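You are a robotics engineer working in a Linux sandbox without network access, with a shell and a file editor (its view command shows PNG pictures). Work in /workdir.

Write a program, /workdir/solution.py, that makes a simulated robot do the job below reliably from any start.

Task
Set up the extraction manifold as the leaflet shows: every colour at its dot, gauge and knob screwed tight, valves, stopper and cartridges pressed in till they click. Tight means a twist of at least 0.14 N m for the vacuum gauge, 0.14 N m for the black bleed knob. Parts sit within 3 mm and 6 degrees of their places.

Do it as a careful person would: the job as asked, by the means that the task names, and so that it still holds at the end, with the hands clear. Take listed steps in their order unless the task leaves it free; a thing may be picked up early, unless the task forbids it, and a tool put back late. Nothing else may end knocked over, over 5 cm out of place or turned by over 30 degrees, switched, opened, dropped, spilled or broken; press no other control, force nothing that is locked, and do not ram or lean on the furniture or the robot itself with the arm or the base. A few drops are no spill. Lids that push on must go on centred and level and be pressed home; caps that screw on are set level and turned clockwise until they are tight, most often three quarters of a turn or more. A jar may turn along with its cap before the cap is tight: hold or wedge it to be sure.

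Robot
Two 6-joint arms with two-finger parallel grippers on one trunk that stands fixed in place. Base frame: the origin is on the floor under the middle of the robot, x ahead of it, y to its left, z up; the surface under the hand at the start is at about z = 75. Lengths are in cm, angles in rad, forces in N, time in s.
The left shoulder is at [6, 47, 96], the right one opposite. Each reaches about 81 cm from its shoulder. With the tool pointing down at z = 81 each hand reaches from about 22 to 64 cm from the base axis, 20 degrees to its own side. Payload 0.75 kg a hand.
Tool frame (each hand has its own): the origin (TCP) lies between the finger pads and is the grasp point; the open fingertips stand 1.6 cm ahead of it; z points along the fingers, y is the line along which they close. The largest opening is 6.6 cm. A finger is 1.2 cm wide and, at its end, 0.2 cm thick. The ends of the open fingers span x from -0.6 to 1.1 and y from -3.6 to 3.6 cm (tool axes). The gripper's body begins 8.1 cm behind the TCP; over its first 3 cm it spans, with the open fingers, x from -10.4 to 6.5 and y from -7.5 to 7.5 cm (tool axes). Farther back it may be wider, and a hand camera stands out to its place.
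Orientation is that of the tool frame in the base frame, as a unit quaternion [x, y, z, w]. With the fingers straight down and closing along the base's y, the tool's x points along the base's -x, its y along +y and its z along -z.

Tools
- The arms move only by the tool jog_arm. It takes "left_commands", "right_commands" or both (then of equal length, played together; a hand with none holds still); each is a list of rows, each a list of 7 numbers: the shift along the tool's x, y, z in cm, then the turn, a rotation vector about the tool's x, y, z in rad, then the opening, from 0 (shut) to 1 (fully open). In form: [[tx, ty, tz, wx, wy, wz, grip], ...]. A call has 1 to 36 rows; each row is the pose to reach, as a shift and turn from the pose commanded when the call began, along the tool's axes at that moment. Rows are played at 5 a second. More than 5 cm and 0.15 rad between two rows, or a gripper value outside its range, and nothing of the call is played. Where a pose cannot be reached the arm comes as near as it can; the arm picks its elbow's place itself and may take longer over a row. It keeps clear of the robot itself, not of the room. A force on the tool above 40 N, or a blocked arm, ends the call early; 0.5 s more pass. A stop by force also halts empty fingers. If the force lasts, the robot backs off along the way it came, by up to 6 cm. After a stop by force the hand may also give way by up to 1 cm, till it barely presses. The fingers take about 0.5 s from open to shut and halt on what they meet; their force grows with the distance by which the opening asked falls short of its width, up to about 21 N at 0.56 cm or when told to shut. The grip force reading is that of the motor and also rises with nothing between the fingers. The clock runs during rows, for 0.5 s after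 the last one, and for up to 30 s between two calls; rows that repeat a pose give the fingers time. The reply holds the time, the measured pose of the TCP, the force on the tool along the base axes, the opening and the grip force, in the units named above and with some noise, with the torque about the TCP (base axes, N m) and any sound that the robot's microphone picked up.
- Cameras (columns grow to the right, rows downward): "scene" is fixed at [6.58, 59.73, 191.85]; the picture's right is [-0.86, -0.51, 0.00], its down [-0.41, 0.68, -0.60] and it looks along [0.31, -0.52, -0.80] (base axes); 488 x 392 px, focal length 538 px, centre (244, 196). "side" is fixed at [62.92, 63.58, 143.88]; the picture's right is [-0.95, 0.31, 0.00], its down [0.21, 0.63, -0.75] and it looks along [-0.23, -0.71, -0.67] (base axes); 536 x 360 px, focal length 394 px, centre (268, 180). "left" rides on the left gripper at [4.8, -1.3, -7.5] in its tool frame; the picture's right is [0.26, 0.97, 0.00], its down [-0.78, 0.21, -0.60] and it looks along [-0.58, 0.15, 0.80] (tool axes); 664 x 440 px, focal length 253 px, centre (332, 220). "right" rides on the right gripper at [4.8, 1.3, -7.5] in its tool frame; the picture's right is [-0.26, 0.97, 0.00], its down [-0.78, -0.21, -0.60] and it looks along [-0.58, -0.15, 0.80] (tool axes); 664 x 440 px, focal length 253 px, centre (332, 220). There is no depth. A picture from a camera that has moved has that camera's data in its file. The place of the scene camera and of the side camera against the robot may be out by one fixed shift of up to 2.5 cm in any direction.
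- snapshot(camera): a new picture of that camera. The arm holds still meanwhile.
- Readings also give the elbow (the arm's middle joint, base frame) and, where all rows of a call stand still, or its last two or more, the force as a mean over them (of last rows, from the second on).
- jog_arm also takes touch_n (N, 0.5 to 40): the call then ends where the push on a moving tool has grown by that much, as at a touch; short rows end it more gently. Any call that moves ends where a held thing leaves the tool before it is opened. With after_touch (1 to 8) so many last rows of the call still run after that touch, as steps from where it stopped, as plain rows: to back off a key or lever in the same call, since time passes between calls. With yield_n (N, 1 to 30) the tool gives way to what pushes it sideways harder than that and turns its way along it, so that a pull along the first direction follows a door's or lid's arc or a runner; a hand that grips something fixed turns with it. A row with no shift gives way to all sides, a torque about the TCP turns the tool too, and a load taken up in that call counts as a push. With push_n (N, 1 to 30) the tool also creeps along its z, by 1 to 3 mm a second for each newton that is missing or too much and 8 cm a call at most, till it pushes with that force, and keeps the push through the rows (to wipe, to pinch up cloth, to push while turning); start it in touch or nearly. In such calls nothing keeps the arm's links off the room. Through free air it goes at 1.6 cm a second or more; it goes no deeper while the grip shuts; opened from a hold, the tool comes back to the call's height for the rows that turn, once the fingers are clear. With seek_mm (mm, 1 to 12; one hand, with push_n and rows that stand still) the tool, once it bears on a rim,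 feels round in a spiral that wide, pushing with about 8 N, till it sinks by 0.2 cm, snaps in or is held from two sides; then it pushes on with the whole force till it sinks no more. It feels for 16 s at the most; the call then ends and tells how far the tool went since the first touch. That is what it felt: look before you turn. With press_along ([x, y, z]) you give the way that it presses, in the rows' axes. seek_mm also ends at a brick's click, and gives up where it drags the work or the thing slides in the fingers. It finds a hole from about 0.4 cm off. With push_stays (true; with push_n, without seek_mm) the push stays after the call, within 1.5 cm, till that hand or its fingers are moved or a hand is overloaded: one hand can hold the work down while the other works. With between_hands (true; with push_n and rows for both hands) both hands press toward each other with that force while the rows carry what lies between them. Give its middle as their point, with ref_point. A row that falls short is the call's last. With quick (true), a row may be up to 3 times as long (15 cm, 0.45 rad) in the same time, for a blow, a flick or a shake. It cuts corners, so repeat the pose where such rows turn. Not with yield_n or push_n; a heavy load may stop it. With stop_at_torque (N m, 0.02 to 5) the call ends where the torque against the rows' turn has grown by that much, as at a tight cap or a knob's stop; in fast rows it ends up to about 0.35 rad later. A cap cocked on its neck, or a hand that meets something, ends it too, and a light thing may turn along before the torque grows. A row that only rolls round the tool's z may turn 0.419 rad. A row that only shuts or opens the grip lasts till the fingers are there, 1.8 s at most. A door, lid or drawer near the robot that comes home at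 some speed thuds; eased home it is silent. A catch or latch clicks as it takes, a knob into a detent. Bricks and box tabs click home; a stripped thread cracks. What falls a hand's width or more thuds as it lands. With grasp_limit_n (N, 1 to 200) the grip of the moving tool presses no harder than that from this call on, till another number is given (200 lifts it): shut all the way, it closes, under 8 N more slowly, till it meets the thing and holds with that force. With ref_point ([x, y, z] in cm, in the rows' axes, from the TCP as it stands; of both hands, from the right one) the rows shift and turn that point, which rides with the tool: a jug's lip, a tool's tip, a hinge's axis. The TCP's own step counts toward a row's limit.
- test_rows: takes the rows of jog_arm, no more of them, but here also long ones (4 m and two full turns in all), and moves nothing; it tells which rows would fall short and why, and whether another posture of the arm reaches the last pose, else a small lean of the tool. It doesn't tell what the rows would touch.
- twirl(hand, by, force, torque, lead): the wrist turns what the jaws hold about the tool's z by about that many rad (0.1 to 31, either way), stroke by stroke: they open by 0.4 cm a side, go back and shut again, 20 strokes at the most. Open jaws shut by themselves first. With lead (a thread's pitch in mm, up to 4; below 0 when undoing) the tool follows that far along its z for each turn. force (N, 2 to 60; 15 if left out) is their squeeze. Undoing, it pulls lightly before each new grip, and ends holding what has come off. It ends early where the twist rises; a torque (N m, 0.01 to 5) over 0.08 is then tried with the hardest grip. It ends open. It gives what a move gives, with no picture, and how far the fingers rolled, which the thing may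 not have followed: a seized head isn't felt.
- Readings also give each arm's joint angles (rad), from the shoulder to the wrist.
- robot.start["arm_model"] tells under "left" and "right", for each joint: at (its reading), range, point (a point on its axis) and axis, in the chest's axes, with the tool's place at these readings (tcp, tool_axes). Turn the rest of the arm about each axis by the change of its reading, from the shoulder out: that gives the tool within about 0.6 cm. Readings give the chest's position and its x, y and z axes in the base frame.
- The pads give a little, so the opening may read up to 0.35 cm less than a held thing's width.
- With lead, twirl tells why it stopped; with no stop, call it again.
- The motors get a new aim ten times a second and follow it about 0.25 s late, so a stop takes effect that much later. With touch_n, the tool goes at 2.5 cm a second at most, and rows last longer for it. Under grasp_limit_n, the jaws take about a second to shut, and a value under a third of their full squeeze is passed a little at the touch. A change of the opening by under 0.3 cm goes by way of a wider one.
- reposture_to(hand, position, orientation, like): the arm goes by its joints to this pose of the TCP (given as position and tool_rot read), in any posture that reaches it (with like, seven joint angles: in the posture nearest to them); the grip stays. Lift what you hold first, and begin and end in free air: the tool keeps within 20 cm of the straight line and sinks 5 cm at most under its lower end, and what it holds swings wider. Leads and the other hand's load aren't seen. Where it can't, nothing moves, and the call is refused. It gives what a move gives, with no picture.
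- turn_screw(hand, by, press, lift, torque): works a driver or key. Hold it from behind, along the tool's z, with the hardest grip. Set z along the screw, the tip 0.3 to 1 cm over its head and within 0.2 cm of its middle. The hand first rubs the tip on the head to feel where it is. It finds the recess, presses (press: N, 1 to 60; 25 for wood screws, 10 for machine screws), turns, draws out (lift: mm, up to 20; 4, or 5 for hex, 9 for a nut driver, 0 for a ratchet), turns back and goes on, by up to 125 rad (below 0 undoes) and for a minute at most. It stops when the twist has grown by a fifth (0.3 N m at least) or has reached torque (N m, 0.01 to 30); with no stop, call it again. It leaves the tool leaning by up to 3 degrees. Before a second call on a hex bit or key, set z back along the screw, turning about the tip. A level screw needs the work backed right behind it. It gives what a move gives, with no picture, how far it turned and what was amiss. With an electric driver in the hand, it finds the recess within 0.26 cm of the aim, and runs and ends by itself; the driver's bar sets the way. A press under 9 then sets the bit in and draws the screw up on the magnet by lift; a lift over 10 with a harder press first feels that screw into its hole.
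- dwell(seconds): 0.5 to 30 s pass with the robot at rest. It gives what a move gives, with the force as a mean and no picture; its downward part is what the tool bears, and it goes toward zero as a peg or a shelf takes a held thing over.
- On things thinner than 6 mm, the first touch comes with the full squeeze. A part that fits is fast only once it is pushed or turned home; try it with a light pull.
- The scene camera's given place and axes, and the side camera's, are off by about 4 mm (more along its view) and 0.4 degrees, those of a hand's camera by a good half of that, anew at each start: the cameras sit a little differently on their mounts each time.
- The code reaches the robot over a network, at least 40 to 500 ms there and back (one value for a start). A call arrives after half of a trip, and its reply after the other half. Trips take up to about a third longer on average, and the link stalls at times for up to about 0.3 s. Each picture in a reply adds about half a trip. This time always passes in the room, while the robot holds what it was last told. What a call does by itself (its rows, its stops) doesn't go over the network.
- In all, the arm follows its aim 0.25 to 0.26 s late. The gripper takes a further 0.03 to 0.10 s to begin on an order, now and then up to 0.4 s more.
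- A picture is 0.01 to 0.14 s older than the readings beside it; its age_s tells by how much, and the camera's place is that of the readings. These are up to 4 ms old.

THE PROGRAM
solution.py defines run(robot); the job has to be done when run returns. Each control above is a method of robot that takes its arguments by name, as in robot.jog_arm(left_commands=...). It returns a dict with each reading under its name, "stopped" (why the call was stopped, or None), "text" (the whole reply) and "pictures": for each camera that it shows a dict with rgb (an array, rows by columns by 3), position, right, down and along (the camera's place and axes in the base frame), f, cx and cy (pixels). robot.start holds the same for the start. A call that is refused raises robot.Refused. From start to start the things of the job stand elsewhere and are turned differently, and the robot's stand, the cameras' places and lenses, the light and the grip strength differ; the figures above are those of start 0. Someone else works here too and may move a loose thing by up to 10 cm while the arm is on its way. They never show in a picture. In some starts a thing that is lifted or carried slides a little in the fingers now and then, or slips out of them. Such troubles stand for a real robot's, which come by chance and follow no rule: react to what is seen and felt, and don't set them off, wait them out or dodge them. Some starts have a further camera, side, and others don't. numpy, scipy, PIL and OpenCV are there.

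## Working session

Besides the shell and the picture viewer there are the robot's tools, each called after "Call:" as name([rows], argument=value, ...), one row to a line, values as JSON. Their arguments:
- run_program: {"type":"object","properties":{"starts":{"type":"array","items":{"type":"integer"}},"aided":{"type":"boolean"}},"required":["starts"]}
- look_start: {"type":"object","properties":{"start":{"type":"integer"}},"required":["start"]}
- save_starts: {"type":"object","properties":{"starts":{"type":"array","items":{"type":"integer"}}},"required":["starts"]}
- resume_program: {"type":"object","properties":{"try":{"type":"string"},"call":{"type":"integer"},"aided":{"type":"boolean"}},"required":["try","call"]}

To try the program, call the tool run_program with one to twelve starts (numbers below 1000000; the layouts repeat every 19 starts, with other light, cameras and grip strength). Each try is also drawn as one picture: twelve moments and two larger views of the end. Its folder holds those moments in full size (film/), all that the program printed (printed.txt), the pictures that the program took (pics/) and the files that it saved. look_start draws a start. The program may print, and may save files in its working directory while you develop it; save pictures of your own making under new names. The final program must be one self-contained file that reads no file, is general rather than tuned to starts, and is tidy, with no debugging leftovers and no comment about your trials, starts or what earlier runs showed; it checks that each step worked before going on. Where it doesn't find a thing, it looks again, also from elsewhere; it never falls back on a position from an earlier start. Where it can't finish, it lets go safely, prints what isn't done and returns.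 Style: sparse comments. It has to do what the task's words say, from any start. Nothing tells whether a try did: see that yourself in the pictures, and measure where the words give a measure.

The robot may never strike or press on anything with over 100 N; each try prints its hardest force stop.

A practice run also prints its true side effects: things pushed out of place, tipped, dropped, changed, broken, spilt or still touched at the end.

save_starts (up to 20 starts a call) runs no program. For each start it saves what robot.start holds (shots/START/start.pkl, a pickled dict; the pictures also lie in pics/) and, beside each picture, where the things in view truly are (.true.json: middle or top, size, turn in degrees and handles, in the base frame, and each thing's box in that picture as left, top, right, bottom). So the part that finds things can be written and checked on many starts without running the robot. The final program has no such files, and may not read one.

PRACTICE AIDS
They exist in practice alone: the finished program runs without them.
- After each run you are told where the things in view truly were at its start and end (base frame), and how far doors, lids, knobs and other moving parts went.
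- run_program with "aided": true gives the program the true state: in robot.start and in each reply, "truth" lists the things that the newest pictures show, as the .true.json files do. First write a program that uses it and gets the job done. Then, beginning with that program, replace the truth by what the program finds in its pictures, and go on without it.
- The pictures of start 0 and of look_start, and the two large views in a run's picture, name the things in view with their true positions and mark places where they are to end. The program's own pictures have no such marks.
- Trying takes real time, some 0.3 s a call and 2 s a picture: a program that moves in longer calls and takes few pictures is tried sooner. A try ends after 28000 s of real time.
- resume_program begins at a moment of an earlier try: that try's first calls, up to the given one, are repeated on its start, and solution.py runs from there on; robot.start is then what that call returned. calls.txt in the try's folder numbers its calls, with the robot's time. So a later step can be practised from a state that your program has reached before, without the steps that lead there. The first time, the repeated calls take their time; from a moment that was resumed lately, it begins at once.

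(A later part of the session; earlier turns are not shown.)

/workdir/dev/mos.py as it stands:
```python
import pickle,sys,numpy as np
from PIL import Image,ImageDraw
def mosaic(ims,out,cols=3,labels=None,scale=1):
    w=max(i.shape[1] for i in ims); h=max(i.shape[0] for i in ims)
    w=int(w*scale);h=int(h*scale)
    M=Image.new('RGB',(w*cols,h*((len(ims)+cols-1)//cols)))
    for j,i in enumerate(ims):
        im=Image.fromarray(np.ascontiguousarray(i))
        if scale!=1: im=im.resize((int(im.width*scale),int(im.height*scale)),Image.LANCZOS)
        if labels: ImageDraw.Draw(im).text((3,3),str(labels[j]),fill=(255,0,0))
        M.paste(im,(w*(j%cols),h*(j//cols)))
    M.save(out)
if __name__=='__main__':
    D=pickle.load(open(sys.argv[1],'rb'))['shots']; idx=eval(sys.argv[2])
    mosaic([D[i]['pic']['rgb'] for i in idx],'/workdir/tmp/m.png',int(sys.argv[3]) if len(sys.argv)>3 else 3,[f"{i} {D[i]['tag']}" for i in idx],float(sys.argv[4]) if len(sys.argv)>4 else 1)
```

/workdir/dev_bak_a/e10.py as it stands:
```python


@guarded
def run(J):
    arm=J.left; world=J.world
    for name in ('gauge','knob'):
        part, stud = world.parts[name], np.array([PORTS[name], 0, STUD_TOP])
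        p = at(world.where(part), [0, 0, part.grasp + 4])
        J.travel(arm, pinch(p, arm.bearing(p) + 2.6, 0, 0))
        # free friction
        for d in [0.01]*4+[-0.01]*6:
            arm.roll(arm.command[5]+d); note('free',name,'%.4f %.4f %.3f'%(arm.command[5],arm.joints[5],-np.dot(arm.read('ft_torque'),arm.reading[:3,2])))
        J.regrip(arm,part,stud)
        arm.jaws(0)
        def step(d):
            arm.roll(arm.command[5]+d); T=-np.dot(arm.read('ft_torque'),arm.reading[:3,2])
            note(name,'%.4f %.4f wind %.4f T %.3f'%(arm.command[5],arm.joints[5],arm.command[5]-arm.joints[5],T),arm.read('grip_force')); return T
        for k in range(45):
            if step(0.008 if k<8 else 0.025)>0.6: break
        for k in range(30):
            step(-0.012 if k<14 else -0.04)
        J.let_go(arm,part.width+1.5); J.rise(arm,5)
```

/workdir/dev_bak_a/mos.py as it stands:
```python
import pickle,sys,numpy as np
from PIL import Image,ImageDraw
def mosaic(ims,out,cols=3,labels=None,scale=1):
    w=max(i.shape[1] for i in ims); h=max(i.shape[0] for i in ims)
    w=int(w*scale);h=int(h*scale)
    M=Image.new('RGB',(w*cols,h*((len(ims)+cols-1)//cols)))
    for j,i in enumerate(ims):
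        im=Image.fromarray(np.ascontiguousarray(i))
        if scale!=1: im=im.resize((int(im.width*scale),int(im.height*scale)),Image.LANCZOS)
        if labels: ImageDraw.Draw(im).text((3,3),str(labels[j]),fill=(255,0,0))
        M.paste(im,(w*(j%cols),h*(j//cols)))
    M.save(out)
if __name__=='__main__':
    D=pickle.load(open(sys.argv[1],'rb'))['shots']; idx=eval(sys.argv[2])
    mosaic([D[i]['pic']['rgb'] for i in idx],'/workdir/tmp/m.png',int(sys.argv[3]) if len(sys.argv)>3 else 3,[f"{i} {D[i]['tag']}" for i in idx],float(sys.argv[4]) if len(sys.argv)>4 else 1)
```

```bash
cd /workdir/dev; cat p4_world.py; cat p7_run.py; cat e10.py
```

```text
# ---------------------------------------------------------------- where things are

MODEL_NOISE = np.diag(np.repeat([0.03, 0.003], 3) ** 2)
HOLD_SPREADS = [0.14, 0.1, 0.1, 0.012, 0.03, 0.015], [0.45, 0.15, 0.45, 0.03, 0.15, 0.03]


def merit(fit):
    return fit.count * fit.share


def best_fit(fits):
    return max(fits, key=merit)


class World:
    """One Kalman filter over the arms' errors, the bench's height and the places of the things."""

    def __init__(self, link, arms):
        self.link, self.arms = link, arms
        self.chamber, self.rack, self.lid, self.stand = make_chamber(), make_rack(), make_lid(), make_stand()
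        self.tubes = make_holder("tube holder", 5, 9.28, 3.3, 7.45, 0.4, 9.2)
        self.valves = make_holder("valve holder", 6, 11.2, 1.55, 2.7, 0.8, 4.)
        self.cartridges = make_holder("cartridge holder", 5, 9.28, 3.1, 5.3, 0.4, 7.1)
        self.things = [self.lid, self.rack, self.valves, self.cartridges, self.tubes, self.stand, self.chamber]
        self.parts = {}
        spread = np.r_[1., ERROR_SPREAD, ERROR_SPREAD, np.ones(3 * len(self.things))]
        self.x, self.P = np.r_[75., np.zeros(len(spread) - 1)], np.diag(spread ** 2)
        n = len(ERROR_SPREAD)
        self.index = {arm: 1 + k * n + np.arange(n) for k, arm in enumerate(arms)}
        self.index.update({thing: 1 + 2 * n + 3 * k + np.arange(3) for k, thing in enumerate(self.things)})
        self.last_joints = {arm: arm.joints for arm in arms}

    @property
    def bench(self):
        return self.x[0]

    def pose(self, thing, x=None):
        x = self.x if x is None else x
        a, b, yaw = x[self.index[thing]]
        return frame([a, b, x[0] + thing.level], rot_z(yaw)) @ thing.tilt

    def where(self, part):
        return part.place if part.home is None else self.pose(part.home) @ part.place

    def joined(self, thing):
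        """The things that move with this one, uppermost first."""
        stack = [t for t in (self.lid, self.rack) if t.lie == SEATED] + [self.chamber]
        return stack if thing in stack else [thing]

    def put(self, thing, T, shift=1., turn=0.1):
        i = self.index[thing]
        self.x[i] = [*T[:2, 3], heading(T[:2, 0])]
        self.P[i, :] = self.P[:, i] = 0
        self.P[i, i] = np.square([shift, shift, turn])
        thing.known = True

    def loosen(self, thing, shift, turn):
        i = self.index[thing]
        self.P[i, i] += np.square([shift, shift, turn])

    def scenery(self, *without, blocks=False):
        """All known solids in the base frame, those in the hands too."""
        items = [(arm.load, arm.pose @ arm.hold) for arm in self.arms if arm.load is not None]
        items += [(part, part.place) for part in self.parts.values() if part.stray]
        for thing in self.things:
            if thing.known and thing not in without:
                items += [(thing, self.pose(thing))] + [(part, self.where(part)) for part in thing.parts]
        return [s for item, T in items if item not in without for s in placed(item.blocks if blocks else item.body, T)]

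    def snap(self, arm):
        shot = Shot(self.link.picture(arm.name))
        shot.hide_fingers(inv(arm.pose) @ arm.camera(shot.T), arm.read("opening"))
        kept = np.exp(-0.02 - np.linalg.norm((arm.joints - self.last_joints[arm]) * [1, 1, 1, 1, 1, 0.3]) / 0.4)
        self.last_joints[arm], i = arm.joints, self.index[arm][6:12]
        self.x[i] *= kept
        self.P[i, :] *= kept
        self.P[:, i] *= kept
        self.P[i, i] += (1 - kept ** 2) * ERROR_SPREAD[6:12] ** 2
        arm.errors = self.x[self.index[arm]]
        return shot

    def slopes(self, arm, shot, thing, pivot):
        """How the thing would seem to move before the camera with each value of the state."""
        C, T = arm.camera(shot.T), self.pose(thing)
        H = np.zeros((6, len(self.x)))
        for i in [0, *self.index[arm], *self.index[thing]]:
            x = self.x.copy()
            x[i] += 1e-4
            H[:, i] = nudge(T, C @ inv(arm.camera(shot.T, x[self.index[arm]])) @ self.pose(thing, x), pivot) * 1e4
        return H

    def match(self, arm, shot, thing, widest=30):
        T = self.pose(thing)
        pivot = at(T, [0, 0, thing.size[2] / 2])
        H = self.slopes(arm, shot, thing, pivot)
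        fit = Fit(shot, arm.camera(shot.T), thing.solids, T, 2 * (H @ self.P @ H.T + MODEL_NOISE), pivot,
                  self.scenery(thing), widest)
        fit.H = H
        return fit

    def absorb(self, fit):
        soften = np.linalg.inv(np.eye(6) + fit.information @ (MODEL_NOISE + fit.H @ self.P @ fit.H.T))
        gain = self.P @ fit.H.T @ soften
        self.x = self.x + gain @ fit.pull
        self.P = self.P - gain @ fit.information @ fit.H @ self.P
        self.P = (self.P + self.P.T) / 2
        for arm in self.arms:
            arm.errors = self.x[self.index[arm]]

    def sight(self, arm, shot, thing):
        """Updates a thing from a picture, searching the whole picture where it is not in its place."""
        if thing.known:
            if thing.loose:
                self.loosen(thing, 0.1, 0.01)
            fit = self.match(arm, shot, thing)
            thing.astray = fit.share < 0.33 and fit.expected > 55
            thing.doubtful |= fit.share < 0.55 and fit.expected > 55
            if fit.share > 0.55 and fit.count > 25:
                self.absorb(fit)
                return True
            if not thing.loose:
                return False
        return self.search(arm, shot, thing)

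    def search(self, arm, shot, thing):
        before, found = (self.x.copy(), self.P.copy(), thing.known), None
        for T in guesses(shot, arm.camera(shot.T), thing.probes, self.bench + thing.level, thing is self.chamber):
            if any(o.known and not o.loose and o is not thing and (np.abs(at(inv(self.pose(o)), T[:3, 3])[:2]) <
                                                                   np.add(o.size[:2], 1)).all() for o in self.things):
                continue
            self.put(thing, T, 0.6, 0.04)
            if not thing.loose and not self.stock(arm, shot, thing):
                continue
            fit = self.match(arm, shot, thing, 12)
            if fit.share < 0.5 or fit.count < 40:
                continue
            marks = fit.good[np.array([s.mark for s in thing.solids])[fit.outline.owner]]
            whole = fit.share > 0.68 and (fit.count > 65 or thing is self.stand) and marks.sum() > max(8, 0.45 * len(marks))
            told = marks.sum() > max(26, (1.28 - fit.share) * len(marks))
            if (whole or told) and (found is None or merit(fit) > found[0]):
                found = merit(fit), fit, T, [(p, p.place) for p in thing.parts]
        self.x, self.P, thing.known = before
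        if not thing.loose:
            self.unstock(thing)
        if found is None:
            return False
        _, fit, T, parts = found
        self.put(thing, T, 3., 0.3)
        thing.astray = False
        for part, place in parts:
            part.rest(thing, place)
            self.parts[part.name] = part
        self.absorb(fit)
        for other in self.joined(thing):
            if np.abs(at(inv(self.pose(other)) @ self.pose(thing), [8, 0, 0])[:2] - [8, 0]).max() > 1:
                self.put(other, self.pose(thing), 0.3, 0.03)
        return True

    def in_hand(self, arm, shot):
        """Updates how the load sits in the fingers, allowing for more slip where it does not fit."""
        T, C, others = arm.pose, arm.camera(shot.T), self.scenery(arm.load)
        axes = np.kron(np.eye(2), T[:3, :3])
        fits = [Fit(shot, C, arm.load.body, T @ arm.hold, axes @ np.diag(np.square(spread)) @ axes.T, at(T, [0.27, 0, 0.9]),
                    others, 45) for spread in HOLD_SPREADS]
        fit = fits[int(merit(fits[1]) > 1.4 * merit(fits[0]))]
        note('in hand', fits.index(fit), round(fit.share, 2), round(fit.count), axes.T @ fit.x if fit.count else None)  #D
        found = fit.share > 0.45 and fit.count > 7
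        if found:
            arm.hold = inv(T) @ fit.T
        return found

    def locate(self, arm, shot, part, span=0., side=0.3, height=0.06, tilt=0.02):
        """Updates where a part stands, trying places up to `span` away. False where it is not seen."""
        T, C, others = self.where(part), arm.camera(shot.T), self.scenery(part)
        steps = np.linspace(-span, span, 2 * int(span) + 1)
        spread = np.diag(np.square([side, side, height, tilt, tilt, 0.001]))
        starts = [shifted(T, [x, y, 0]) for x in steps for y in steps]
        fit = best_fit(Fit(shot, C, part.body, S, spread, S[:3, 3], others) for S in starts)
        found = fit.share > 0.5 and fit.count > 7
        if found:
            part.place = part.place @ inv(T) @ fit.T
        note('locate', part.name, round(fit.share, 2), round(fit.count), part.place[:3, 3], part.place[:2, 2])  #D
        return found

    def seek_fallen(self, views, thing):
        """The pose of the rack or the lid near its last place, at any height and slope, or None."""
        others, middle, fits = self.scenery(thing), np.mean([probe[:3] for probe in thing.probes], 0), []
        for (shot, C), height, pitch in itertools.product(views, np.linspace(0, RIM, 4), np.linspace(-0.5, 0.5, 5)):
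            if height - 10 * abs(pitch) < -2 or height + 10 * abs(pitch) > RIM + 3:
                continue
            S = frame(height * UP, rot_y(pitch))
            for G in guesses(shot, C, [(*at(S, probe[:3]), *probe[3:]) for probe in thing.probes], self.bench)[:3]:
                for roll in (-0.5, 0, 0.5) * int(np.linalg.norm((G - self.pose(thing))[:2, 3]) < 16):
                    T = G @ S @ frame(middle, spin([roll, 0, 0])) @ frame(-middle)
                    ray, spread = unit(at(T, middle) - C[:3, 3]), np.diag(np.square([0.3, 0.3, 0.3, 0.1, 0.1, 0.04]))
                    spread[:3, :3] += np.outer(ray, ray)
                    spread[3:, 3:] += 0.02 * np.outer(T[:3, 0], T[:3, 0])
                    fits.append(Fit(shot, C, thing.body, T, spread, at(T, middle), others))
        fits = [JointFit(views, thing.body, fit.T, middle, np.repeat([0.6, 0.06], 3), others)
                for fit in sorted(fits, key=merit)[-14:]]
        note('fallen', [(round(f.share, 2), round(f.count), f.T[:3, 3] - self.bench * UP, f.T[:3, 2]) for f in sorted(fits, key=merit)[:-4:-1]])  #D
        fits = [fit for fit in fits if fit.share > 0.6 and fit.count > 100]
        return best_fit(fits).T if fits else None

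    def seek_stray(self, views, part, place, span):
        """The pose of the knob or the gauge within `span` of a place, however it lies, or None."""
        others, body, fits = self.scenery(part), placed(part.body, np.eye(4)), []
        body[0].weight = 1.
        if part.kind == "gauge":
            views = [(shot.coolness(), C) for shot, C in views]
            body = [drum(0, 0, (0, 1.47), NUT, [0.35] * 3), drum(0, 0, (1.47, 3.25), 2.08, [0.92] * 3)]
        steps, spread = np.arange(-span, span + 1, 7), np.diag(np.square([2, 2, 0.05, 0.01, 0.01, 0.01]))
        for x, y, tilt in itertools.product(steps, steps, part.resting_tilts):
            p = np.array([place[0] + x, place[1] + y, self.bench + part.head_height(tilt)])
            for turn in np.arange(8 if np.sin(tilt) > 0.1 else 1) * np.pi / 4:
                T = frame(p, rot_z(turn) @ rot_y(tilt)) @ frame(-part.head)
                fits += [Fit(shot, C, body, T, spread, p, others, 45) for shot, C in views]
        fits = [JointFit(views, body, fit.T, part.head, [0.4, 0.4, 0.3, 0.2, 0.2, 0.2], others)
                for fit in sorted(fits, key=merit)[-30:]]
        note('stray', [(round(f.share, 2), round(f.count), at(f.T, part.head), f.T[:3, 2]) for f in sorted(fits, key=merit)[:-4:-1]])  #D
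        fit = best_fit(fits)
        return fit.T if fit.share > (0.42 if part.kind == "gauge" else 0.7) and fit.count > 20 else None

    def unstock(self, thing):
        for part in list(thing.parts):
            part.rest(None, part.place)

    def stock(self, arm, shot, thing):
        """Reads which part stands in each place of a holder. False unless the set is complete."""
        self.unstock(thing)
        if thing is self.stand:
            Part("gauge").rest(thing, frame([3.5, 0, thing.seat]))
            return True
        T, C = self.match(arm, shot, thing, 10).T, arm.camera(shot.T)
        names = list(DOTS)[:len(thing.slots)]
        votes = np.zeros((len(names), len(names)))
        for k, x in enumerate(thing.slots):
            middle = at(T, [x, 0, thing.band])
            front = heading(C[:2, 3] - middle[:2])
            ring = [middle + 0.7 * flat(front + a) + z * UP for a in (-0.7, 0, 0.7) for z in (-0.3, 0, 0.3)]
            uv = shot.pixels(C, np.array(ring))
            if shot.sees(uv).mean() < 0.6:
                return False
            votes[k] = [shot.sample(uv, shot.likeness(c)).mean() * (0.3 if c == "black" else 1) for c in names]
        slots, picks = linear_sum_assignment(-votes)
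        for k, c in zip(slots, picks):
            kind = thing.name.split()[0]
            part = Part("stopper") if names[c] == "black" else Part(kind, names[c])
            part.rest(thing, frame([thing.slots[k], 0, thing.seat]))
        return votes[slots, picks].min() > -0.25


def guesses(shot, C, probes, level, two_ways=False, cell=0.4):
    """Likely level poses of a thing: where most of its probes fall on surfaces of their kind."""
    xs, ys = np.arange(4, 92, cell), np.arange(-72, 60, cell)
    grid = np.stack(np.meshgrid(xs, ys, indexing="ij"), -1).reshape(-1, 2)
    maps = {}
    for _, _, z, kind, _ in probes:
        if (z, kind) not in maps:
            points = np.c_[grid, np.full(len(grid), level + z)]
            uv, to = shot.pixels(C, points), points - C[:3, 3]
            seen = shot.sees(uv) & (to @ C[:3, 2] > 3) & (np.linalg.norm(to, axis=1) < -2.2 * to[:, 2])
            image = (shot.sample(uv, shot.likeness(kind)) * seen - ~seen * 0.2).astype(np.float32).reshape(len(xs), len(ys))
            maps[z, kind] = cv2.GaussianBlur(cv2.dilate(image, np.ones((3, 3))), (0, 0), 0.8)
    edge = int(18 / cell)
    nx, ny = len(xs) - 2 * edge, len(ys) - 2 * edge
    turns = np.radians(np.arange(0, 360, 3))
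    score = np.zeros((len(turns), nx, ny), np.float32)
    for k, turn in enumerate(turns):
        for x, y, z, kind, weight in probes:
            i, j = np.round(rot_z(turn)[:2, :2] @ [x, y] / cell).astype(int) + edge
            score[k] += weight * maps[z, kind][i:i + nx, j:j + ny]
    out, least = [], 0.2 * sum(p[4] for p in probes)
    while len(out) < 6 and score.max() > least:
        least = max(least, 0.6 * score.max())
        k, i, j = np.unravel_index(score.argmax(), score.shape)
        out.append(frame([xs[i + edge], ys[j + edge], level], rot_z(turns[k])))
        score[np.arange(k - 5, k + 6) % len(turns), max(i - 5, 0):i + 6, max(j - 5, 0):j + 6] = -np.inf
    if two_ways and out:
        out.append(out[0] @ frame([0.8, 0, 0], rot_z(np.pi)))
    return out


def run(robot):
    job = Job(robot)
    if job.attempt("finding the things", job.survey):
        undone = [title for title, *step in job.steps() if not job.attempt(title, *step)]
    else:
        undone = ["the whole job"]
    job.attempt("drawing the hands back", job.withdraw)
    print("Not done: " + "; ".join(undone) if undone else "The manifold is set up.")


PLAN={}
_play=Arm.play
def play(self,commands,**o):
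    load=self.load; todo=PLAN.get(load.name) if load is not None else None
    if todo and not o:
        W=JOB[0].world; d=todo[0]
        goal=at(W.pose(W.chamber),[PORTS.get(load.name,0),0,0])
        far=[np.linalg.norm((self.skew(q)@self.forward(q)@self.hold)[:2,3]-goal[:2]) for q in commands]
        high=[(self.forward(q)@self.hold)[2,3]>W.bench+(RIM if isinstance(load,Thing) else 5) for q in commands]
        if not isinstance(PLAN.get('armed'),str) and max(far)>9: PLAN['armed']=load.name
        hit=[k for k in range(len(commands)) if far[k]<d and high[k]]
        if hit and PLAN.get('armed')==load.name:
            k=hit[0]; todo.pop(0); PLAN['armed']=None
            rows=self.rows(commands[:k+1]); g=min((self.read('opening')+1.2)/FULL_OPEN,1)
            rows+= [rows[-1][:6]+[g]]*3+[rows[-1][:6]+[0.]]*2
            self.send(rows[:36][:-5]+rows[-5:] if len(rows)>36 else rows)
            self.command,self.unsure=commands[k],True
            note('TEST DROP',load.name,d,far[k],(self.pose@self.hold)[:3,3])
            return 'the held thing left the tool'
    return _play(self,commands,**o)
Arm.play=play
@guarded
def run(J):
    W=J.world
    m=re.search(r'start(\d+)',os.getcwd()); n=int(m.group(1)) if m else int(J.link.robot.start['pictures']['scene']['rgb'].sum())
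    rng=np.random.default_rng(n); note('plan',n,os.getcwd())
    J.attempt('survey',J.survey); J.attempt('knob',J.find_knob)
    if n%3==0:
        PLAN.update(knob=[rng.choice([0.6,3,7])],gauge=[rng.choice([0.6,3,7,14])])
        for name in ('knob','gauge'):
            def step():
                part,stud=W.parts[name],np.array([PORTS[name],0,STUD_TOP])
                J.recover(part,W.chamber,stud-THREADS[name][0]*UP)
                if part.home is not W.chamber:
                    J.move_chamber(SCREW_PLACE); J.start_thread(J.left,part,stud); J.rise(J.left,5)
            note('##',name); print(name,J.attempt(name,step)); checkpoint(J,name)
    else:
        PLAN.update(rack=[rng.choice([0.6,1.2,2.5]),rng.choice([3.5,5,7.5])],lid=[rng.choice([0.6,1.5,3]),rng.choice([4.5,6,8])])
        J.patience=5
        note('## rack'); print('rack',J.attempt('rack',J.set_rack)); checkpoint(J,'rack')
        COLOURS_=list(COLOURS)
        for c in COLOURS: Part('tube',c).rest(W.rack,frame([DOTS[c],0,-20]))
        for p in W.rack.parts: p.body=p.blocks=[]
        J.patience=5
        note('## lid'); print('lid',J.attempt('lid',J.set_lid)); checkpoint(J,'lid')
    J.withdraw()
```

```bash
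cd /workdir/runs; for s in 149 152; do echo == $s; grep -nE "TEST|fallen|stray|turn up|seat|lift|TROUBLE|dipped|down" 046_start$s/notes.txt | cut -c1-220; done
```

```text
== 149
44:76/27 lift rack right 3.14 [241.63 240.96   2.14]
55:92/32 TEST DROP rack 0.6 0.34 [27.7  -2.99 89.36]
57:96/32 TROUBLE rack the rack slipped out of the fingers 
62:104/35 fallen [(0.81, 295, array([29.4 , -3.13,  8.08]), array([-0.76,  0.04,  0.64])), (0.8, 291, array([29.43, -3.12,  8.11]), array([-0.77,  0.04,  0.64])), (0.8, 289, array([29.44, -3.12,  8.12]), array([-0.77,  0
64:106/36 lift rack right 3.14 [   2.12 2000.      2.17]
75:123/42 TROUBLE rack the right arm was stopped: stopped in row 3 (right hand): the force on the tool passed its limit at 48 N (the readings are from after the stop); the commanded pose is now the measured one 
80:132/45 fallen [(0.85, 332, array([29.42, -3.12,  8.12]), array([-0.77,  0.04,  0.64])), (0.85, 332, array([29.4 , -3.12,  8.09]), array([-0.77,  0.04,  0.64])), (0.85, 331, array([29.4 , -3.12,  8.09]), array([-0.77, 
82:134/46 lift rack right 3.14 [   2.13 2000.      2.19]
91:148/51 TROUBLE rack the right arm was stopped: stopped in row 3 (right hand): the force on the tool passed its limit at 47 N (the readings are from after the stop); the commanded pose is now the measured one 
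96:157/54 fallen [(0.83, 320, array([29.36, -3.12,  8.03]), array([-0.76,  0.04,  0.65])), (0.84, 313, array([29.39, -3.12,  8.07]), array([-0.76,  0.04,  0.64])), (0.84, 313, array([29.39, -3.12,  8.07]), array([-0.76, 
98:159/55 lift rack right 3.14 [   2.09 2000.      2.16]
109:178/61 TROUBLE rack the right fingers closed to 0.0 cm instead of 3.9 
114:187/64 fallen [(0.81, 229, array([29.67, -3.08,  8.2 ]), array([-0.79,  0.04,  0.61])), (0.81, 229, array([29.67, -3.08,  8.2 ]), array([-0.79,  0.04,  0.61])), (0.8, 229, array([29.66, -3.08,  8.2 ]), array([-0.79, 
116:189/65 lift rack right 3.14 [   2.23 1001.9     2.28]
127:206/71 TROUBLE rack the right arm was stopped: stopped in row 3 (right hand): the force on the tool passed its limit at 44 N (the readings are from after the stop); the commanded pose is now the measured one 
142:231/77 lift lid right 3.14 [157.66 154.81   1.22]
154:249/83 TEST DROP lid 3.0 1.32 [28.77 -2.76 91.67]
156:253/83 TROUBLE lid the lid slipped out of the fingers 
161:261/86 fallen [(0.92, 102, array([38.95, -3.29, -0.11]), array([ 0.01, -0.01,  1.  ])), (0.92, 101, array([38.95, -3.28, -0.11]), array([ 0.01, -0.02,  1.  ])), (0.9, 103, array([38.87, -3.29, -0.13]), array([ 0.04, 
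182:299/96 lift lid right 3.14 [53.53 50.71  0.63]
195:319/103 TEST DROP lid 4.5 3.46 [30.83 -2.66 91.9 ]
197:323/103 TROUBLE lid the lid slipped out of the fingers 
202:331/106 fallen [(0.91, 276, array([32.22, -2.66, 10.97]), array([ 0.01, -0.01,  1.  ])), (0.91, 276, array([32.22, -2.66, 10.97]), array([ 0.01, -0.01,  1.  ])), (0.91, 276, array([32.22, -2.66, 10.97]), array([ 0.01
206:337/109 lift lid right 3.14 [1000.2  1000.83    0.32]
225:363/118 down [ 0.05 -0.02 -0.69] 2.76
227:368/119 seat lid 0.92 86 [0.08 0.08 0.06 0.05] [ 0.07 -0.01]
== 152
53:90/30 lift rack right 0 [193.18   0.84]
65:108/36 TEST DROP rack 2.5 1.37 [27.95 -2.39 89.23]
67:112/36 TROUBLE rack the rack slipped out of the fingers 
72:120/39 fallen [(0.88, 440, array([28.95, -2.36, 10.99]), array([0., 0., 1.])), (0.88, 439, array([28.95, -2.37, 10.99]), array([0., 0., 1.])), (0.88, 439, array([28.95, -2.37, 10.99]), array([0., 0., 1.]))]
74:122/40 lift rack right 0 [1000.19    0.26]
84:136/44 TEST DROP rack 3.5 2.08 [28.74 -2.34 88.54]
86:140/44 TROUBLE rack the rack slipped out of the fingers 
91:148/47 fallen [(0.89, 347, array([29.05, -2.56,  8.25]), array([-0.79,  0.02,  0.61])), (0.89, 347, array([29.05, -2.56,  8.25]), array([-0.79,  0.02,  0.61])), (0.89, 346, array([29.05, -2.56,  8.25]), array([-0.79, 
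93:150/48 lift rack right 0 [2.24 2.27]
106:173/54 TROUBLE rack the rack slipped out of the fingers 
111:181/57 fallen [(0.88, 336, array([28.99, -2.56,  8.2 ]), array([-0.78,  0.02,  0.62])), (0.88, 323, array([29.03, -2.55,  8.23]), array([-0.79,  0.02,  0.62])), (0.88, 323, array([29.03, -2.55,  8.23]), array([-0.79,
113:183/58 lift rack right 0 [2.21 2.23]
118:191/61 TROUBLE rack the right arm was stopped: stopped in row 3 (right hand): the force on the tool passed its limit at 41 N (the readings are from after the stop); the commanded pose is now the measured one 
123:200/64 fallen [(0.86, 271, array([28.99, -2.55,  8.21]), array([-0.78,  0.02,  0.62])), (0.85, 262, array([29.02, -2.56,  8.23]), array([-0.78,  0.02,  0.62])), (0.85, 258, array([29.04, -2.56,  8.25]), array([-0.79,
125:202/65 lift rack right 0 [2.21 2.23]
134:216/70 TROUBLE rack the right arm was stopped: stopped in row 3 (right hand): the force on the tool passed its limit at 40 N (the readings are from after the stop); the commanded pose is now the measured one 
145:232/74 TROUBLE lid the left fingers closed to 0.0 cm instead of 1.22 
158:259/80 lift lid right 0 [98.56  2.57]
171:281/87 TEST DROP lid 1.5 1.19 [28.26 -2.3  91.65]
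173:285/87 TROUBLE lid the lid slipped out of the fingers 
178:293/90 fallen [(0.45, 14, array([28.17, -0.51, -1.21]), array([0.14, 0.14, 0.98])), (0.0, 0, array([25.76, -2.89,  4.27]), array([ 0.04, -0.  ,  1.  ])), (0.0, 0, array([24.49, -2.59,  7.15]), array([ 0.18, -0.02,  0
182:300/93 fallen [(0.0, 0, array([25.88, -2.79,  4.11]), array([ 0.03, -0.02,  1.  ])), (0.0, 0, array([25.9 , -2.52,  3.73]), array([ 0.06, -0.14,  0.99])), (0.0, 0, array([28.48,  0.33,  8.29]), array([-0.68, -0.11,  
194:324/104 TROUBLE lid the lid is not to be seen 
198:331/107 fallen [(0.0, 0, array([25.79, -2.06,  4.27]), array([ 0.04, -0.03,  1.  ])), (0.0, 0, array([23.16, -3.33,  8.9 ]), array([0.38, 0.02, 0.92])), (0.0, 0, array([25.92, -2.79,  3.89]), array([ 0.02, -0.22,  0.
202:338/110 fallen [(0.4, 16, array([24.9 , -2.33,  6.34]), array([ 0.19, -0.  ,  0.98])), (0.0, 0, array([25.9 , -3.12,  3.72]), array([ 0.08, -0.  ,  1.  ])), (0.0, 0, array([28.51,  0.46,  8.57]), array([-0.66, -0.12,
214:362/121 TROUBLE lid the lid is not to be seen 
218:369/124 fallen [(0.0, 0, array([25.72, -2.1 ,  4.45]), array([ 0.04, -0.02,  1.  ])), (0.0, 0, array([25.82, -2.14,  4.58]), array([-0.01, -0.01,  1.  ])), (0.0, 0, array([23.41, -4.44, 12.32]), array([0.57, 0.18, 0.
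222:376/127 fallen [(0.0, 0, array([28.75,  0.56,  8.61]), array([-0.69, -0.13,  0.72])), (0.0, 0, array([25.9 , -2.99,  3.99]), array([0.09, 0.28, 0.96])), (0.0, 0, array([26.75, -0.99,  6.09]), array([-0.6 , -0.11,  0.
234:400/138 TROUBLE lid the lid is not to be seen 
```

```bash
cd /workdir/runs; ls 046_start149 046_start149/film; for s in 149 152 145 148 147; do echo == $s; cat 046_start$s/printed.txt | cut -c1-200; done
```

```text
046_start149:
calls.txt
ck207.pkl
ck242.pkl
ck253.pkl
ck310.pkl
ck323.pkl
ck348.pkl
ck369.pkl
ck87.pkl
ck96.pkl
data.pkl
film
film.png
notes.txt
pics
printed.txt
solution.py

046_start149/film:
00_0s.png
01_28s.png
02_61s.png
03_94s.png
04_123s.png
05_157s.png
06_219s.png
07_286s.png
08_358s.png
09_444s.png
10_563s.png
11_692s.png
== 149
rack: the rack slipped out of the fingers
rack: the right arm was stopped: stopped in row 3 (right hand): the force on the tool passed its limit at 48 N (the readings are from after the stop); the commanded pose is now the measured one
rack: the right arm was stopped: stopped in row 3 (right hand): the force on the tool passed its limit at 47 N (the readings are from after the stop); the commanded pose is now the measured one
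rack: the right fingers closed to 0.0 cm instead of 3.9
rack: the right arm was stopped: stopped in row 3 (right hand): the force on the tool passed its limit at 44 N (the readings are from after the stop); the commanded pose is now the measured one
rack False
lid: the lid slipped out of the fingers
lid: the lid slipped out of the fingers
lid True
== 152
rack: the rack slipped out of the fingers
rack: the rack slipped out of the fingers
rack: the rack slipped out of the fingers
rack: the right arm was stopped: stopped in row 3 (right hand): the force on the tool passed its limit at 41 N (the readings are from after the stop); the commanded pose is now the measured one
rack: the right arm was stopped: stopped in row 3 (right hand): the force on the tool passed its limit at 40 N (the readings are from after the stop); the commanded pose is now the measured one
rack False
lid: the left fingers closed to 0.0 cm instead of 1.22
lid: the lid slipped out of the fingers
lid: the lid is not to be seen
lid: the lid is not to be seen
lid: the lid is not to be seen
lid False
== 145
rack: the rack slipped out of the fingers
rack: the right fingers closed to 0.0 cm instead of 3.9
rack: the right arm was stopped: stopped in row 3 (right hand): the force on the tool passed its limit at 40 N (the readings are from after the stop); the commanded pose is now the measured one
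rack: the right arm was stopped: stopped in row 3 (right hand): the force on the tool passed its limit at 40 N (the readings are from after the stop); the commanded pose is now the measured one
rack: the rack slipped out of the fingers
rack False
lid: the lid slipped out of the fingers
lid: the lid slipped out of the fingers
lid: the lid is not to be seen
lid: the right arm was stopped: stopped in row 4 (right hand): the force on the tool passed its limit at 41 N (the readings are from after the stop); the commanded pose is now the measured one
lid: the right arm was stopped: stopped in row 2 (right hand): the force on the tool passed its limit at 41 N (the readings are from after the stop); the commanded pose is now the measured one
lid False
== 148
rack: the rack slipped out of the fingers
rack True
lid: the lid slipped out of the fingers
lid True
== 147
knob: the knob slipped out of the fingers
knob: the knob is lost
knob False
gauge: the gauge slipped out of the fingers
gauge: the gauge does not stand up
gauge False
```

```bash
cd /workdir/dev; python mos.py ../runs/046_start149/data.pkl "[32,33,34,42,43,44,61,62,63,72,73,74]" 4 0.6
```

```text
(no output)
```

View /workdir/tmp/m.png

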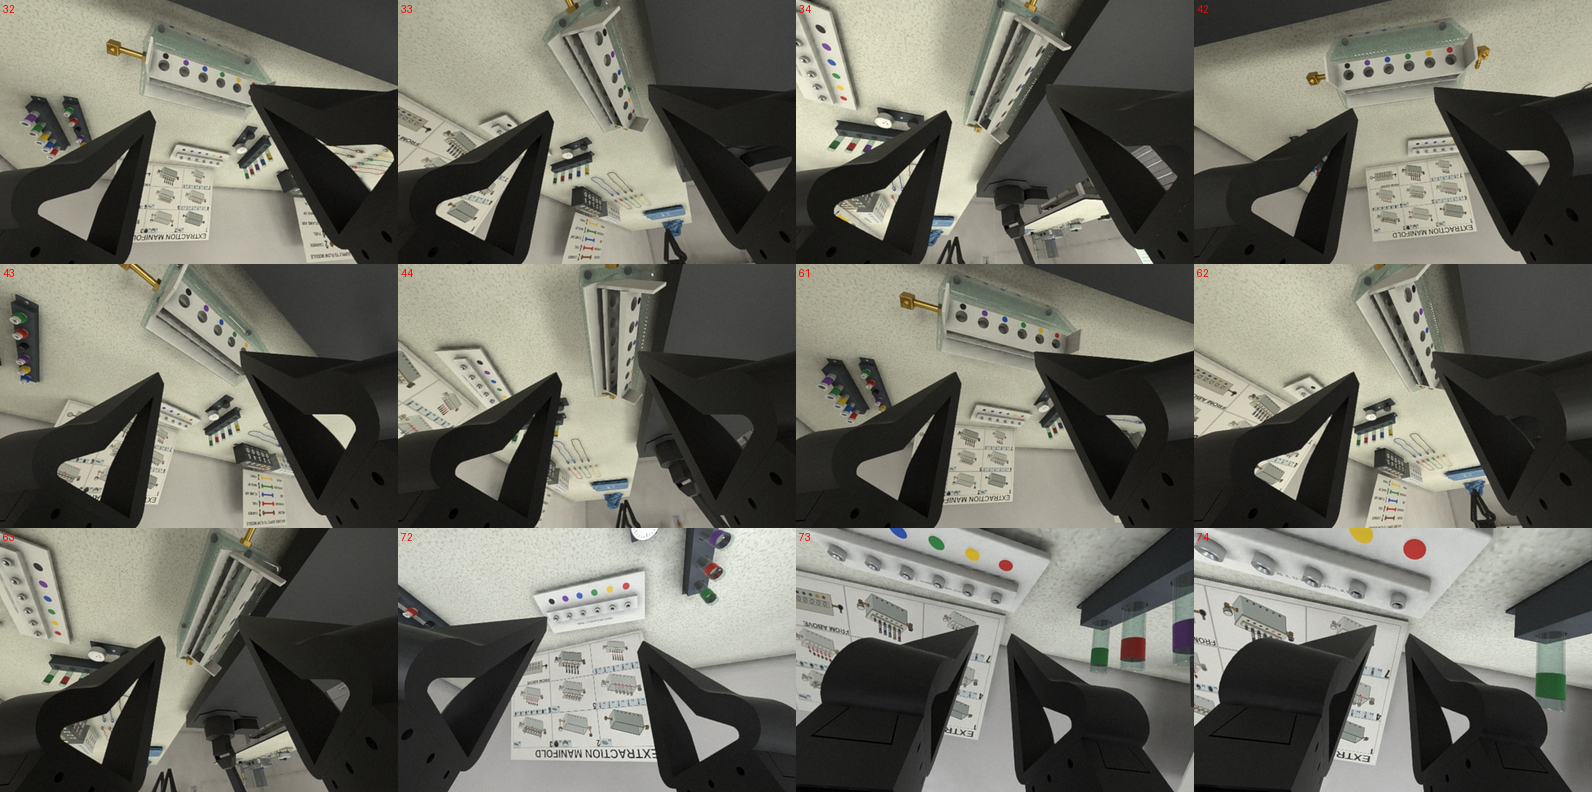

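```bash
cd /workdir/runs; for s in 145 148 147 142 143 146 151; do echo == $s; grep -nE "TEST|fallen|stray|turn up|seat|lift|TROUBLE|dipped|down" 046_start$s/notes.txt | cut -c1-150; done
```

```text
== 145
52:90/30 lift rack right 3.14 [214.57   2.13   1.24]
63:106/35 TEST DROP rack 1.2 0.38 [27.29 -2.83 89.51]
65:110/35 TROUBLE rack the rack slipped out of the fingers 
70:118/38 fallen [(0.84, 321, array([29.09, -2.86,  8.09]), array([-0.76,  0.  ,  0.65])), (0.84, 321, array([29.09, -2.86,  8.1 ]), array([-0.76,  0.
72:120/39 lift rack right 3.14 [   1.93 1001.83    2.18]
83:139/45 TROUBLE rack the right fingers closed to 0.0 cm instead of 3.9 
88:148/48 fallen [(0.88, 335, array([29.52, -2.87,  8.38]), array([-0.81,  0.  ,  0.59])), (0.89, 330, array([29.48, -2.87,  8.32]), array([-0.8,  0. 
90:150/49 lift rack right 3.14 [   2.12 1001.88    2.37]
99:164/54 TROUBLE rack the right arm was stopped: stopped in row 3 (right hand): the force on the tool passed its limit at 40 N (the readings are from
104:173/57 fallen [(0.88, 336, array([29.45, -2.89,  8.36]), array([-0.8,  0. ,  0.6])), (0.88, 335, array([29.45, -2.89,  8.36]), array([-0.8,  0. , 
106:175/58 lift rack right 3.14 [   2.08 1001.87    2.33]
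117:192/64 TROUBLE rack the right arm was stopped: stopped in row 3 (right hand): the force on the tool passed its limit at 40 N (the readings are fro
122:201/67 fallen [(0.85, 242, array([29.42, -2.88,  8.26]), array([-0.8,  0. ,  0.6])), (0.85, 242, array([29.41, -2.88,  8.26]), array([-0.8,  0. , 
124:203/68 lift rack right 3.14 [   2.07 1001.87    2.31]
137:226/74 TROUBLE rack the rack slipped out of the fingers 
152:250/80 lift lid right 3.14 [124.75   2.42   0.71]
165:270/87 TEST DROP lid 0.6 0.55 [28.01 -2.76 89.3 ]
167:274/87 TROUBLE lid the lid slipped out of the fingers 
172:282/90 fallen [(0.95, 279, array([27.29, -2.88, 13.  ]), array([ 0.52, -0.01,  0.85])), (0.29, 77, array([26.91, -2.84,  8.01]), array([ 0.5 , -0.
174:284/91 lift lid right 3.14 [2000.   1001.16 1000.61]
184:298/95 TEST DROP lid 4.5 0.19 [27.2  -2.99 90.86]
186:302/95 TROUBLE lid the lid slipped out of the fingers 
191:310/98 fallen [(0.0, 0, array([26.81, -0.35, 10.44]), array([ 0.49, -0.13,  0.86])), (0.0, 0, array([28.41, -0.5 , 10.67]), array([0.56, 0.04, 0.8
195:317/101 fallen [(0.35, 92, array([28.35, -2.88,  9.96]), array([-0.09,  0.02,  1.  ])), (0.35, 89, array([28.29, -2.72, 12.11]), array([-0.39,  0.
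207:341/112 TROUBLE lid the lid is not to be seen 
211:348/115 fallen [(0.96, 274, array([27.37, -2.96, 12.99]), array([ 0.51, -0.01,  0.86])), (0.96, 272, array([27.36, -2.95, 12.99]), array([ 0.51, -
213:350/116 lift lid right 3.14 [2000.   1001.14 1000.59]
231:374/125 TROUBLE lid the right arm was stopped: stopped in row 4 (right hand): the force on the tool passed its limit at 41 N (the readings are fro
236:386/128 fallen [(0.91, 228, array([27.31, -2.95, 13.03]), array([ 0.51, -0.01,  0.86])), (0.0, 0, array([26.66, -2.45,  6.76]), array([ 0.47, -0.0
238:388/129 lift lid right 3.14 [2000.   1001.15 1000.6 ]
257:413/138 TROUBLE lid the right arm was stopped: stopped in row 2 (right hand): the force on the tool passed its limit at 41 N (the readings are fro
== 148
35:60/23 lift rack right 3.14 [331.36   2.16   1.53]
48:80/30 TEST DROP rack 0.6 0.35 [26.98 -3.2  89.44]
50:84/30 TROUBLE rack the rack slipped out of the fingers 
55:92/33 fallen [(0.71, 263, array([26.84, -2.91,  0.87]), array([0.12, 0.01, 0.99])), (0.71, 262, array([26.85, -2.91,  0.87]), array([0.12, 0.01, 0.
57:94/34 seat rack 0.77 108 [-0.05 -0.06 -0.08 -0.1 ] [0.2  0.03]
72:118/41 lift lid right 3.14 [115.56   2.37   1.11]
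83:134/46 TEST DROP lid 1.5 0.53 [27.15 -2.81 88.7 ]
85:138/46 TROUBLE lid the lid slipped out of the fingers 
90:146/49 fallen [(0.85, 269, array([27.49, -2.87, 10.65]), array([-0.06, -0.01,  1.  ])), (0.84, 267, array([27.49, -2.87, 10.65]), array([-0.06, -0.
92:148/50 seat lid 0.66 62 [0.11 0.09 0.06 0.04] [0.25 0.11]
== 147
51:83/27 TEST DROP knob 0.6 0.33 [28.29 -3.77 88.95]
53:87/27 TROUBLE knob the knob slipped out of the fingers 
68:110/36 stray [(0.0, 0, array([27.98, 11.15, 76.44]), array([0.74, 0.67, 0.  ])), (0.0, 0, array([28.24,  3.51, 76.42]), array([-1., -0.,  0.])), (0
72:117/39 stray [(0.0, 0, array([44.27, 20.34, 76.38]), array([-0.99,  0.03, -0.12])), (0.0, 0, array([47.65, 28.77, 76.38]), array([0.71, 0.7 , 0.06]
76:124/42 stray [(0.0, 0, array([ 17.71, -15.49,  76.41]), array([-1., -0., -0.])), (0.0, 0, array([ 17.68, -22.09,  76.41]), array([-1.,  0., -0.])),
80:130/45 stray [(0.54, 15, array([56.98,  3.87, 76.5 ]), array([ 0.54, -0.83,  0.12])), (0.0, 0, array([57.01,  4.09, 76.54]), array([ 0.61, -0.65,  
81:130/45 TROUBLE knob the knob is lost 
95:143/48 TEST DROP gauge 14.0 11.63 [35.   23.22 89.08]
97:147/48 TROUBLE gauge the gauge slipped out of the fingers 
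112:167/57 stray [(0.95, 65, array([34.99, 23.26, 77.19]), array([-0.04, -0.  ,  1.  ])), (0.94, 64, array([34.99, 23.26, 77.19]), array([-0.03,  0.  
116:173/60 stray [(0.94, 94, array([35.  , 23.27, 77.19]), array([-0.03,  0.01,  1.  ])), (0.94, 93, array([35.  , 23.27, 77.19]), array([-0.03,  0.01
117:173/60 turn up 0.8 0.03 left [-0.48  0.43 -0.76] [-0.56  0.32 -0.76] [37.68 24.61 77.96]
120:181/60 set down [[-0.04 37.38]
126:190/63 stray [(0.99, 70, array([37.32, 24.77, 77.2 ]), array([-0.03, -0.01,  1.  ])), (0.99, 70, array([37.32, 24.77, 77.2 ]), array([-0.03, -0.01
130:197/66 stray [(0.97, 102, array([37.35, 24.8 , 77.19]), array([-0.02,  0.  ,  1.  ])), (0.97, 102, array([37.35, 24.8 , 77.19]), array([-0.02,  0.
131:197/66 turn up 0.7 0.02 left [-0.16  0.12 -0.98] [-0.17  0.1  -0.98] [37.38 24.78 78.27]
134:205/66 set down [[-0.02 37.16]
140:214/69 stray [(0.93, 66, array([37.07, 25.07, 77.17]), array([-0.04,  0.  ,  1.  ])), (0.93, 66, array([37.06, 25.07, 77.17]), array([-0.04,  0.  
144:220/72 stray [(1.0, 104, array([37.04, 25.07, 77.2 ]), array([-0.03, -0.  ,  1.  ])), (1.0, 104, array([37.04, 25.07, 77.2 ]), array([-0.03, -0.  
145:220/72 turn up 0.9 0.03 left [-0.27  0.39 -0.88] [-0.42  0.24 -0.88] [37.58 24.67 78.1 ]
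148:228/72 set down [[-0.02 37.02]
154:237/75 stray [(0.97, 69, array([37.03, 25.03, 77.22]), array([-0.04, -0.  ,  1.  ])), (0.97, 69, array([37.03, 25.02, 77.21]), array([-0.04, -0.  
158:244/78 stray [(0.96, 101, array([37.04, 25.01, 77.18]), array([-0.03, -0.  ,  1.  ])), (0.96, 101, array([37.04, 25.01, 77.18]), array([-0.03, -0.
159:244/78 turn up 0.8 0.03 left [-0.24  0.31 -0.92] [-0.34  0.19 -0.92] [37.52 24.7  78.16]
162:252/78 set down [[-0.02 37.05]
168:261/81 stray [(0.97, 70, array([36.94, 25.15, 77.22]), array([-0.03, -0.02,  1.  ])), (0.97, 70, array([36.94, 25.15, 77.22]), array([-0.03, -0.02
172:267/84 stray [(0.98, 104, array([36.97, 25.16, 77.2 ]), array([-0.02, -0.01,  1.  ])), (0.98, 104, array([36.97, 25.16, 77.2 ]), array([-0.02, -0.
173:267/84 turn up 0.6 0.02 left [-0.27  0.28 -0.92] [-0.34  0.19 -0.92] [37.52 24.7  78.15]
176:275/84 set down [[-0.01 36.97]
182:284/87 stray [(0.95, 67, array([36.96, 24.97, 77.12]), array([-0.04, -0.  ,  1.  ])), (0.95, 67, array([36.96, 24.97, 77.12]), array([-0.04, -0.  
186:290/90 stray [(0.94, 99, array([36.88, 25.02, 77.25]), array([-0.01, -0.01,  1.  ])), (0.94, 99, array([36.9 , 25.01, 77.23]), array([-0.01, -0.01
187:290/90 turn up 0.7 0.01 left [-0.29  0.38 -0.88] [-0.42  0.24 -0.88] [37.58 24.67 78.09]
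190:298/90 set down [[-0.   36.93]
193:301/90 TROUBLE gauge the gauge does not stand up 
== 142
43:74/26 lift rack right 3.14 [202.86 200.14   0.83]
54:90/31 TEST DROP rack 0.6 0.41 [27.51 -3.21 89.62]
56:94/31 TROUBLE rack the rack slipped out of the fingers 
61:102/34 fallen [(0.78, 280, array([27.38, -3.04,  0.87]), array([ 0.08, -0.01,  1.  ])), (0.78, 279, array([27.48, -3.05,  0.88]), array([ 0.06, -0.
63:104/35 seat rack 0.87 124 [-0.03 -0.03 -0.05 -0.05] [ 0.14 -0.01]
77:125/41 lift lid right 3.14 [73.41 71.55  0.91]
88:142/46 TEST DROP lid 1.5 0.53 [27.49 -3.07 88.66]
90:146/46 TROUBLE lid the lid slipped out of the fingers 
95:154/49 fallen [(0.91, 284, array([27.5 , -3.24, 10.33]), array([ 0.01, -0.01,  1.  ])), (0.9, 284, array([27.51, -3.24, 10.33]), array([ 0.01, -0.0
97:156/50 seat lid 0.91 86 [0.11 0.1  0.07 0.06] [-0.02 -0.08]
== 143
61:104/33 lift rack right 0 [330.92   2.65]
73:123/39 TEST DROP rack 2.5 1.38 [27.5  -2.25 89.6 ]
75:127/39 TROUBLE rack the rack slipped out of the fingers 
80:135/42 fallen [(0.87, 433, array([28.49, -2.04, 10.99]), array([ 0.01, -0.01,  1.  ])), (0.86, 431, array([28.49, -2.04, 10.99]), array([ 0.01, -0.
82:137/43 lift rack right 0 [1000.23    0.34]
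92:151/47 TEST DROP rack 5.0 2.81 [28.53 -2.01 89.14]
94:155/47 TROUBLE rack the rack slipped out of the fingers 
99:163/50 fallen [(0.82, 391, array([28.53, -2.01, 10.97]), array([ 0.01, -0.  ,  1.  ])), (0.82, 390, array([28.52, -2.01, 10.97]), array([ 0.01, -0.
101:165/51 lift rack right 0 [1000.24    0.33]
117:186/59 dipped [-0.09  0.1  -1.51] [-0.01  0.01] 3.93
118:187/59 down [-0.11 -0.04 -8.44] 3.93
121:192/60 seat rack 0.83 119 [-0.08 -0.08 -0.04 -0.04] [ 0.05 -0.07]
136:216/67 lift lid right 0 [199.01   2.04   1.09]
147:233/72 TEST DROP lid 3.0 1.72 [27.79 -2.47 88.51]
149:237/72 TROUBLE lid the lid slipped out of the fingers 
154:245/75 fallen [(0.91, 314, array([28.74, -2.23, 11.02]), array([-0.01, -0.01,  1.  ])), (0.91, 313, array([28.74, -2.23, 11.02]), array([-0.01, -0
156:247/76 lift lid right 0 [1000.22    0.35    1.57]
166:261/80 TEST DROP lid 8.0 2.54 [28.37 -2.08 88.76]
168:265/80 TROUBLE lid the lid slipped out of the fingers 
173:273/83 fallen [(0.88, 310, array([28.53, -2.19, 11.01]), array([-0.01, -0.01,  1.  ])), (0.88, 310, array([28.53, -2.19, 11.  ]), array([-0.01, -0
175:275/84 lift lid right 0 [1000.21    0.35    1.58]
192:297/91 down [ 0.15 -0.   -0.69] 2.76
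194:302/92 seat lid 0.93 90 [0.05 0.05 0.11 0.11] [0.15 0.02]
== 146
45:76/27 lift rack right 3.14 [184.28   0.87]
56:92/32 TEST DROP rack 2.5 1.84 [28.85 -3.26 89.71]
58:96/32 TROUBLE rack the rack slipped out of the fingers 
63:104/35 fallen [(0.81, 395, array([29.44, -3.21, 11.01]), array([0., 0., 1.])), (0.81, 393, array([29.44, -3.21, 11.01]), array([0., 0., 1.])), (0.8
65:106/36 lift rack right 3.14 [1000.13    1.68    0.33]
75:120/40 TEST DROP rack 7.5 2.8 [29.63 -3.36 88.6 ]
77:124/40 TROUBLE rack the rack slipped out of the fingers 
82:132/43 fallen [(0.77, 363, array([29.57, -3.33, 11.03]), array([0.01, 0.  , 1.  ])), (0.77, 363, array([29.58, -3.34, 11.03]), array([0.01, 0.  , 1
84:134/44 lift rack right 3.14 [1000.13    1.67    0.33]
99:153/51 dipped [-0.11  0.05 -1.61] [ 0.01 -0.  ] 3.97
100:154/51 down [-0.05  0.04 -8.62] 3.97
103:159/52 seat rack 0.74 106 [-0.05 -0.05 -0.04 -0.04] [0.16 0.06]
114:173/57 TROUBLE lid the left fingers closed to 0.0 cm instead of 1.22 
126:196/62 lift lid right 3.14 [65.53  3.72  5.72]
139:216/68 TEST DROP lid 1.5 0.62 [27.37 -3.53 89.05]
141:220/68 TROUBLE lid the lid slipped out of the fingers 
146:228/71 fallen [(0.88, 293, array([28.84, -3.42, 11.08]), array([-0.01, -0.  ,  1.  ])), (0.87, 293, array([28.84, -3.42, 11.08]), array([-0.01, -0
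148:230/72 lift lid right 3.14 [1000.14    1.7     0.33]
158:244/76 TEST DROP lid 6.0 2.57 [29.12 -3.14 89.14]
160:248/76 TROUBLE lid the lid slipped out of the fingers 
165:256/79 fallen [(0.85, 290, array([28.92, -3.51, 11.12]), array([-0.01, -0.  ,  1.  ])), (0.85, 289, array([28.92, -3.51, 11.12]), array([-0.01, -0
167:258/80 lift lid right 3.14 [1000.14    1.71    0.35]
192:288/89 down [ 0.08 -0.   -0.52] 2.79
194:293/90 seat lid 0.9 77 [0.09 0.07 0.06 0.04] [-0.02 -0.04]
== 151
45:78/28 lift rack right 0 [203.47 206.42   1.  ]
57:96/32 TROUBLE rack the rack slipped out of the fingers 
62:104/35 fallen [(0.66, 243, array([38.5 , -3.19,  0.15]), array([ 0.12, -0.02,  0.99])), (0.66, 243, array([38.52, -3.19,  0.14]), array([ 0.11, -0.
65:108/37 lift rack right 0 [34.42 37.15  0.53]
77:126/43 TEST DROP rack 2.5 1.44 [28.56 -2.76 89.66]
79:130/43 TROUBLE rack the rack slipped out of the fingers 
84:138/46 fallen [(0.7, 327, array([28.95, -2.69, 11.  ]), array([ 0.02, -0.01,  1.  ])), (0.7, 327, array([28.95, -2.69, 11.  ]), array([ 0.02, -0.01
86:140/47 lift rack right 0 [1000.85 1000.26    0.27]
96:154/51 TEST DROP rack 5.0 2.22 [29.16 -2.56 88.89]
98:158/51 TROUBLE rack the rack slipped out of the fingers 
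103:166/54 fallen [(0.7, 331, array([29.17, -2.55, 10.98]), array([ 0.01, -0.01,  1.  ])), (0.69, 332, array([29.18, -2.55, 10.99]), array([ 0.  , -0.
105:168/55 lift rack right 0 [1000.85 1000.25    0.28]
121:189/63 dipped [-0.1   0.12 -1.61] [-0. -0.] 3.92
122:190/63 down [-0.12  0.05 -8.49] 3.92
125:195/64 seat rack 0.61 86 [-0.05 -0.05 -0.04 -0.04] [ 0.14 -0.05]
139:216/70 lift lid right 0 [96.35 94.    2.65]
150:235/75 TEST DROP lid 3.0 1.81 [28.97 -2.83 88.51]
152:239/75 TROUBLE lid the lid slipped out of the fingers 
157:247/78 fallen [(0.76, 265, array([29.86, -2.66, 11.08]), array([-0.  , -0.01,  1.  ])), (0.76, 265, array([29.86, -2.66, 11.08]), array([-0.  , -0
159:249/79 lift lid right 0 [1000.84 1000.23    0.32]
169:263/83 TEST DROP lid 6.0 3.46 [30.2  -2.66 88.88]
171:267/83 TROUBLE lid the lid slipped out of the fingers 
176:275/86 fallen [(0.76, 267, array([29.96, -2.67, 11.01]), array([-0.  , -0.01,  1.  ])), (0.76, 265, array([29.96, -2.66, 11.02]), array([-0.01, -0
178:277/87 lift lid right 0 [1000.84 1000.23    0.33]
195:299/94 down [ 0.05 -0.03 -0.66] 2.74
197:304/95 seat lid 0.74 71 [0.   0.02 0.07 0.08] [-0.03  0.02]
```

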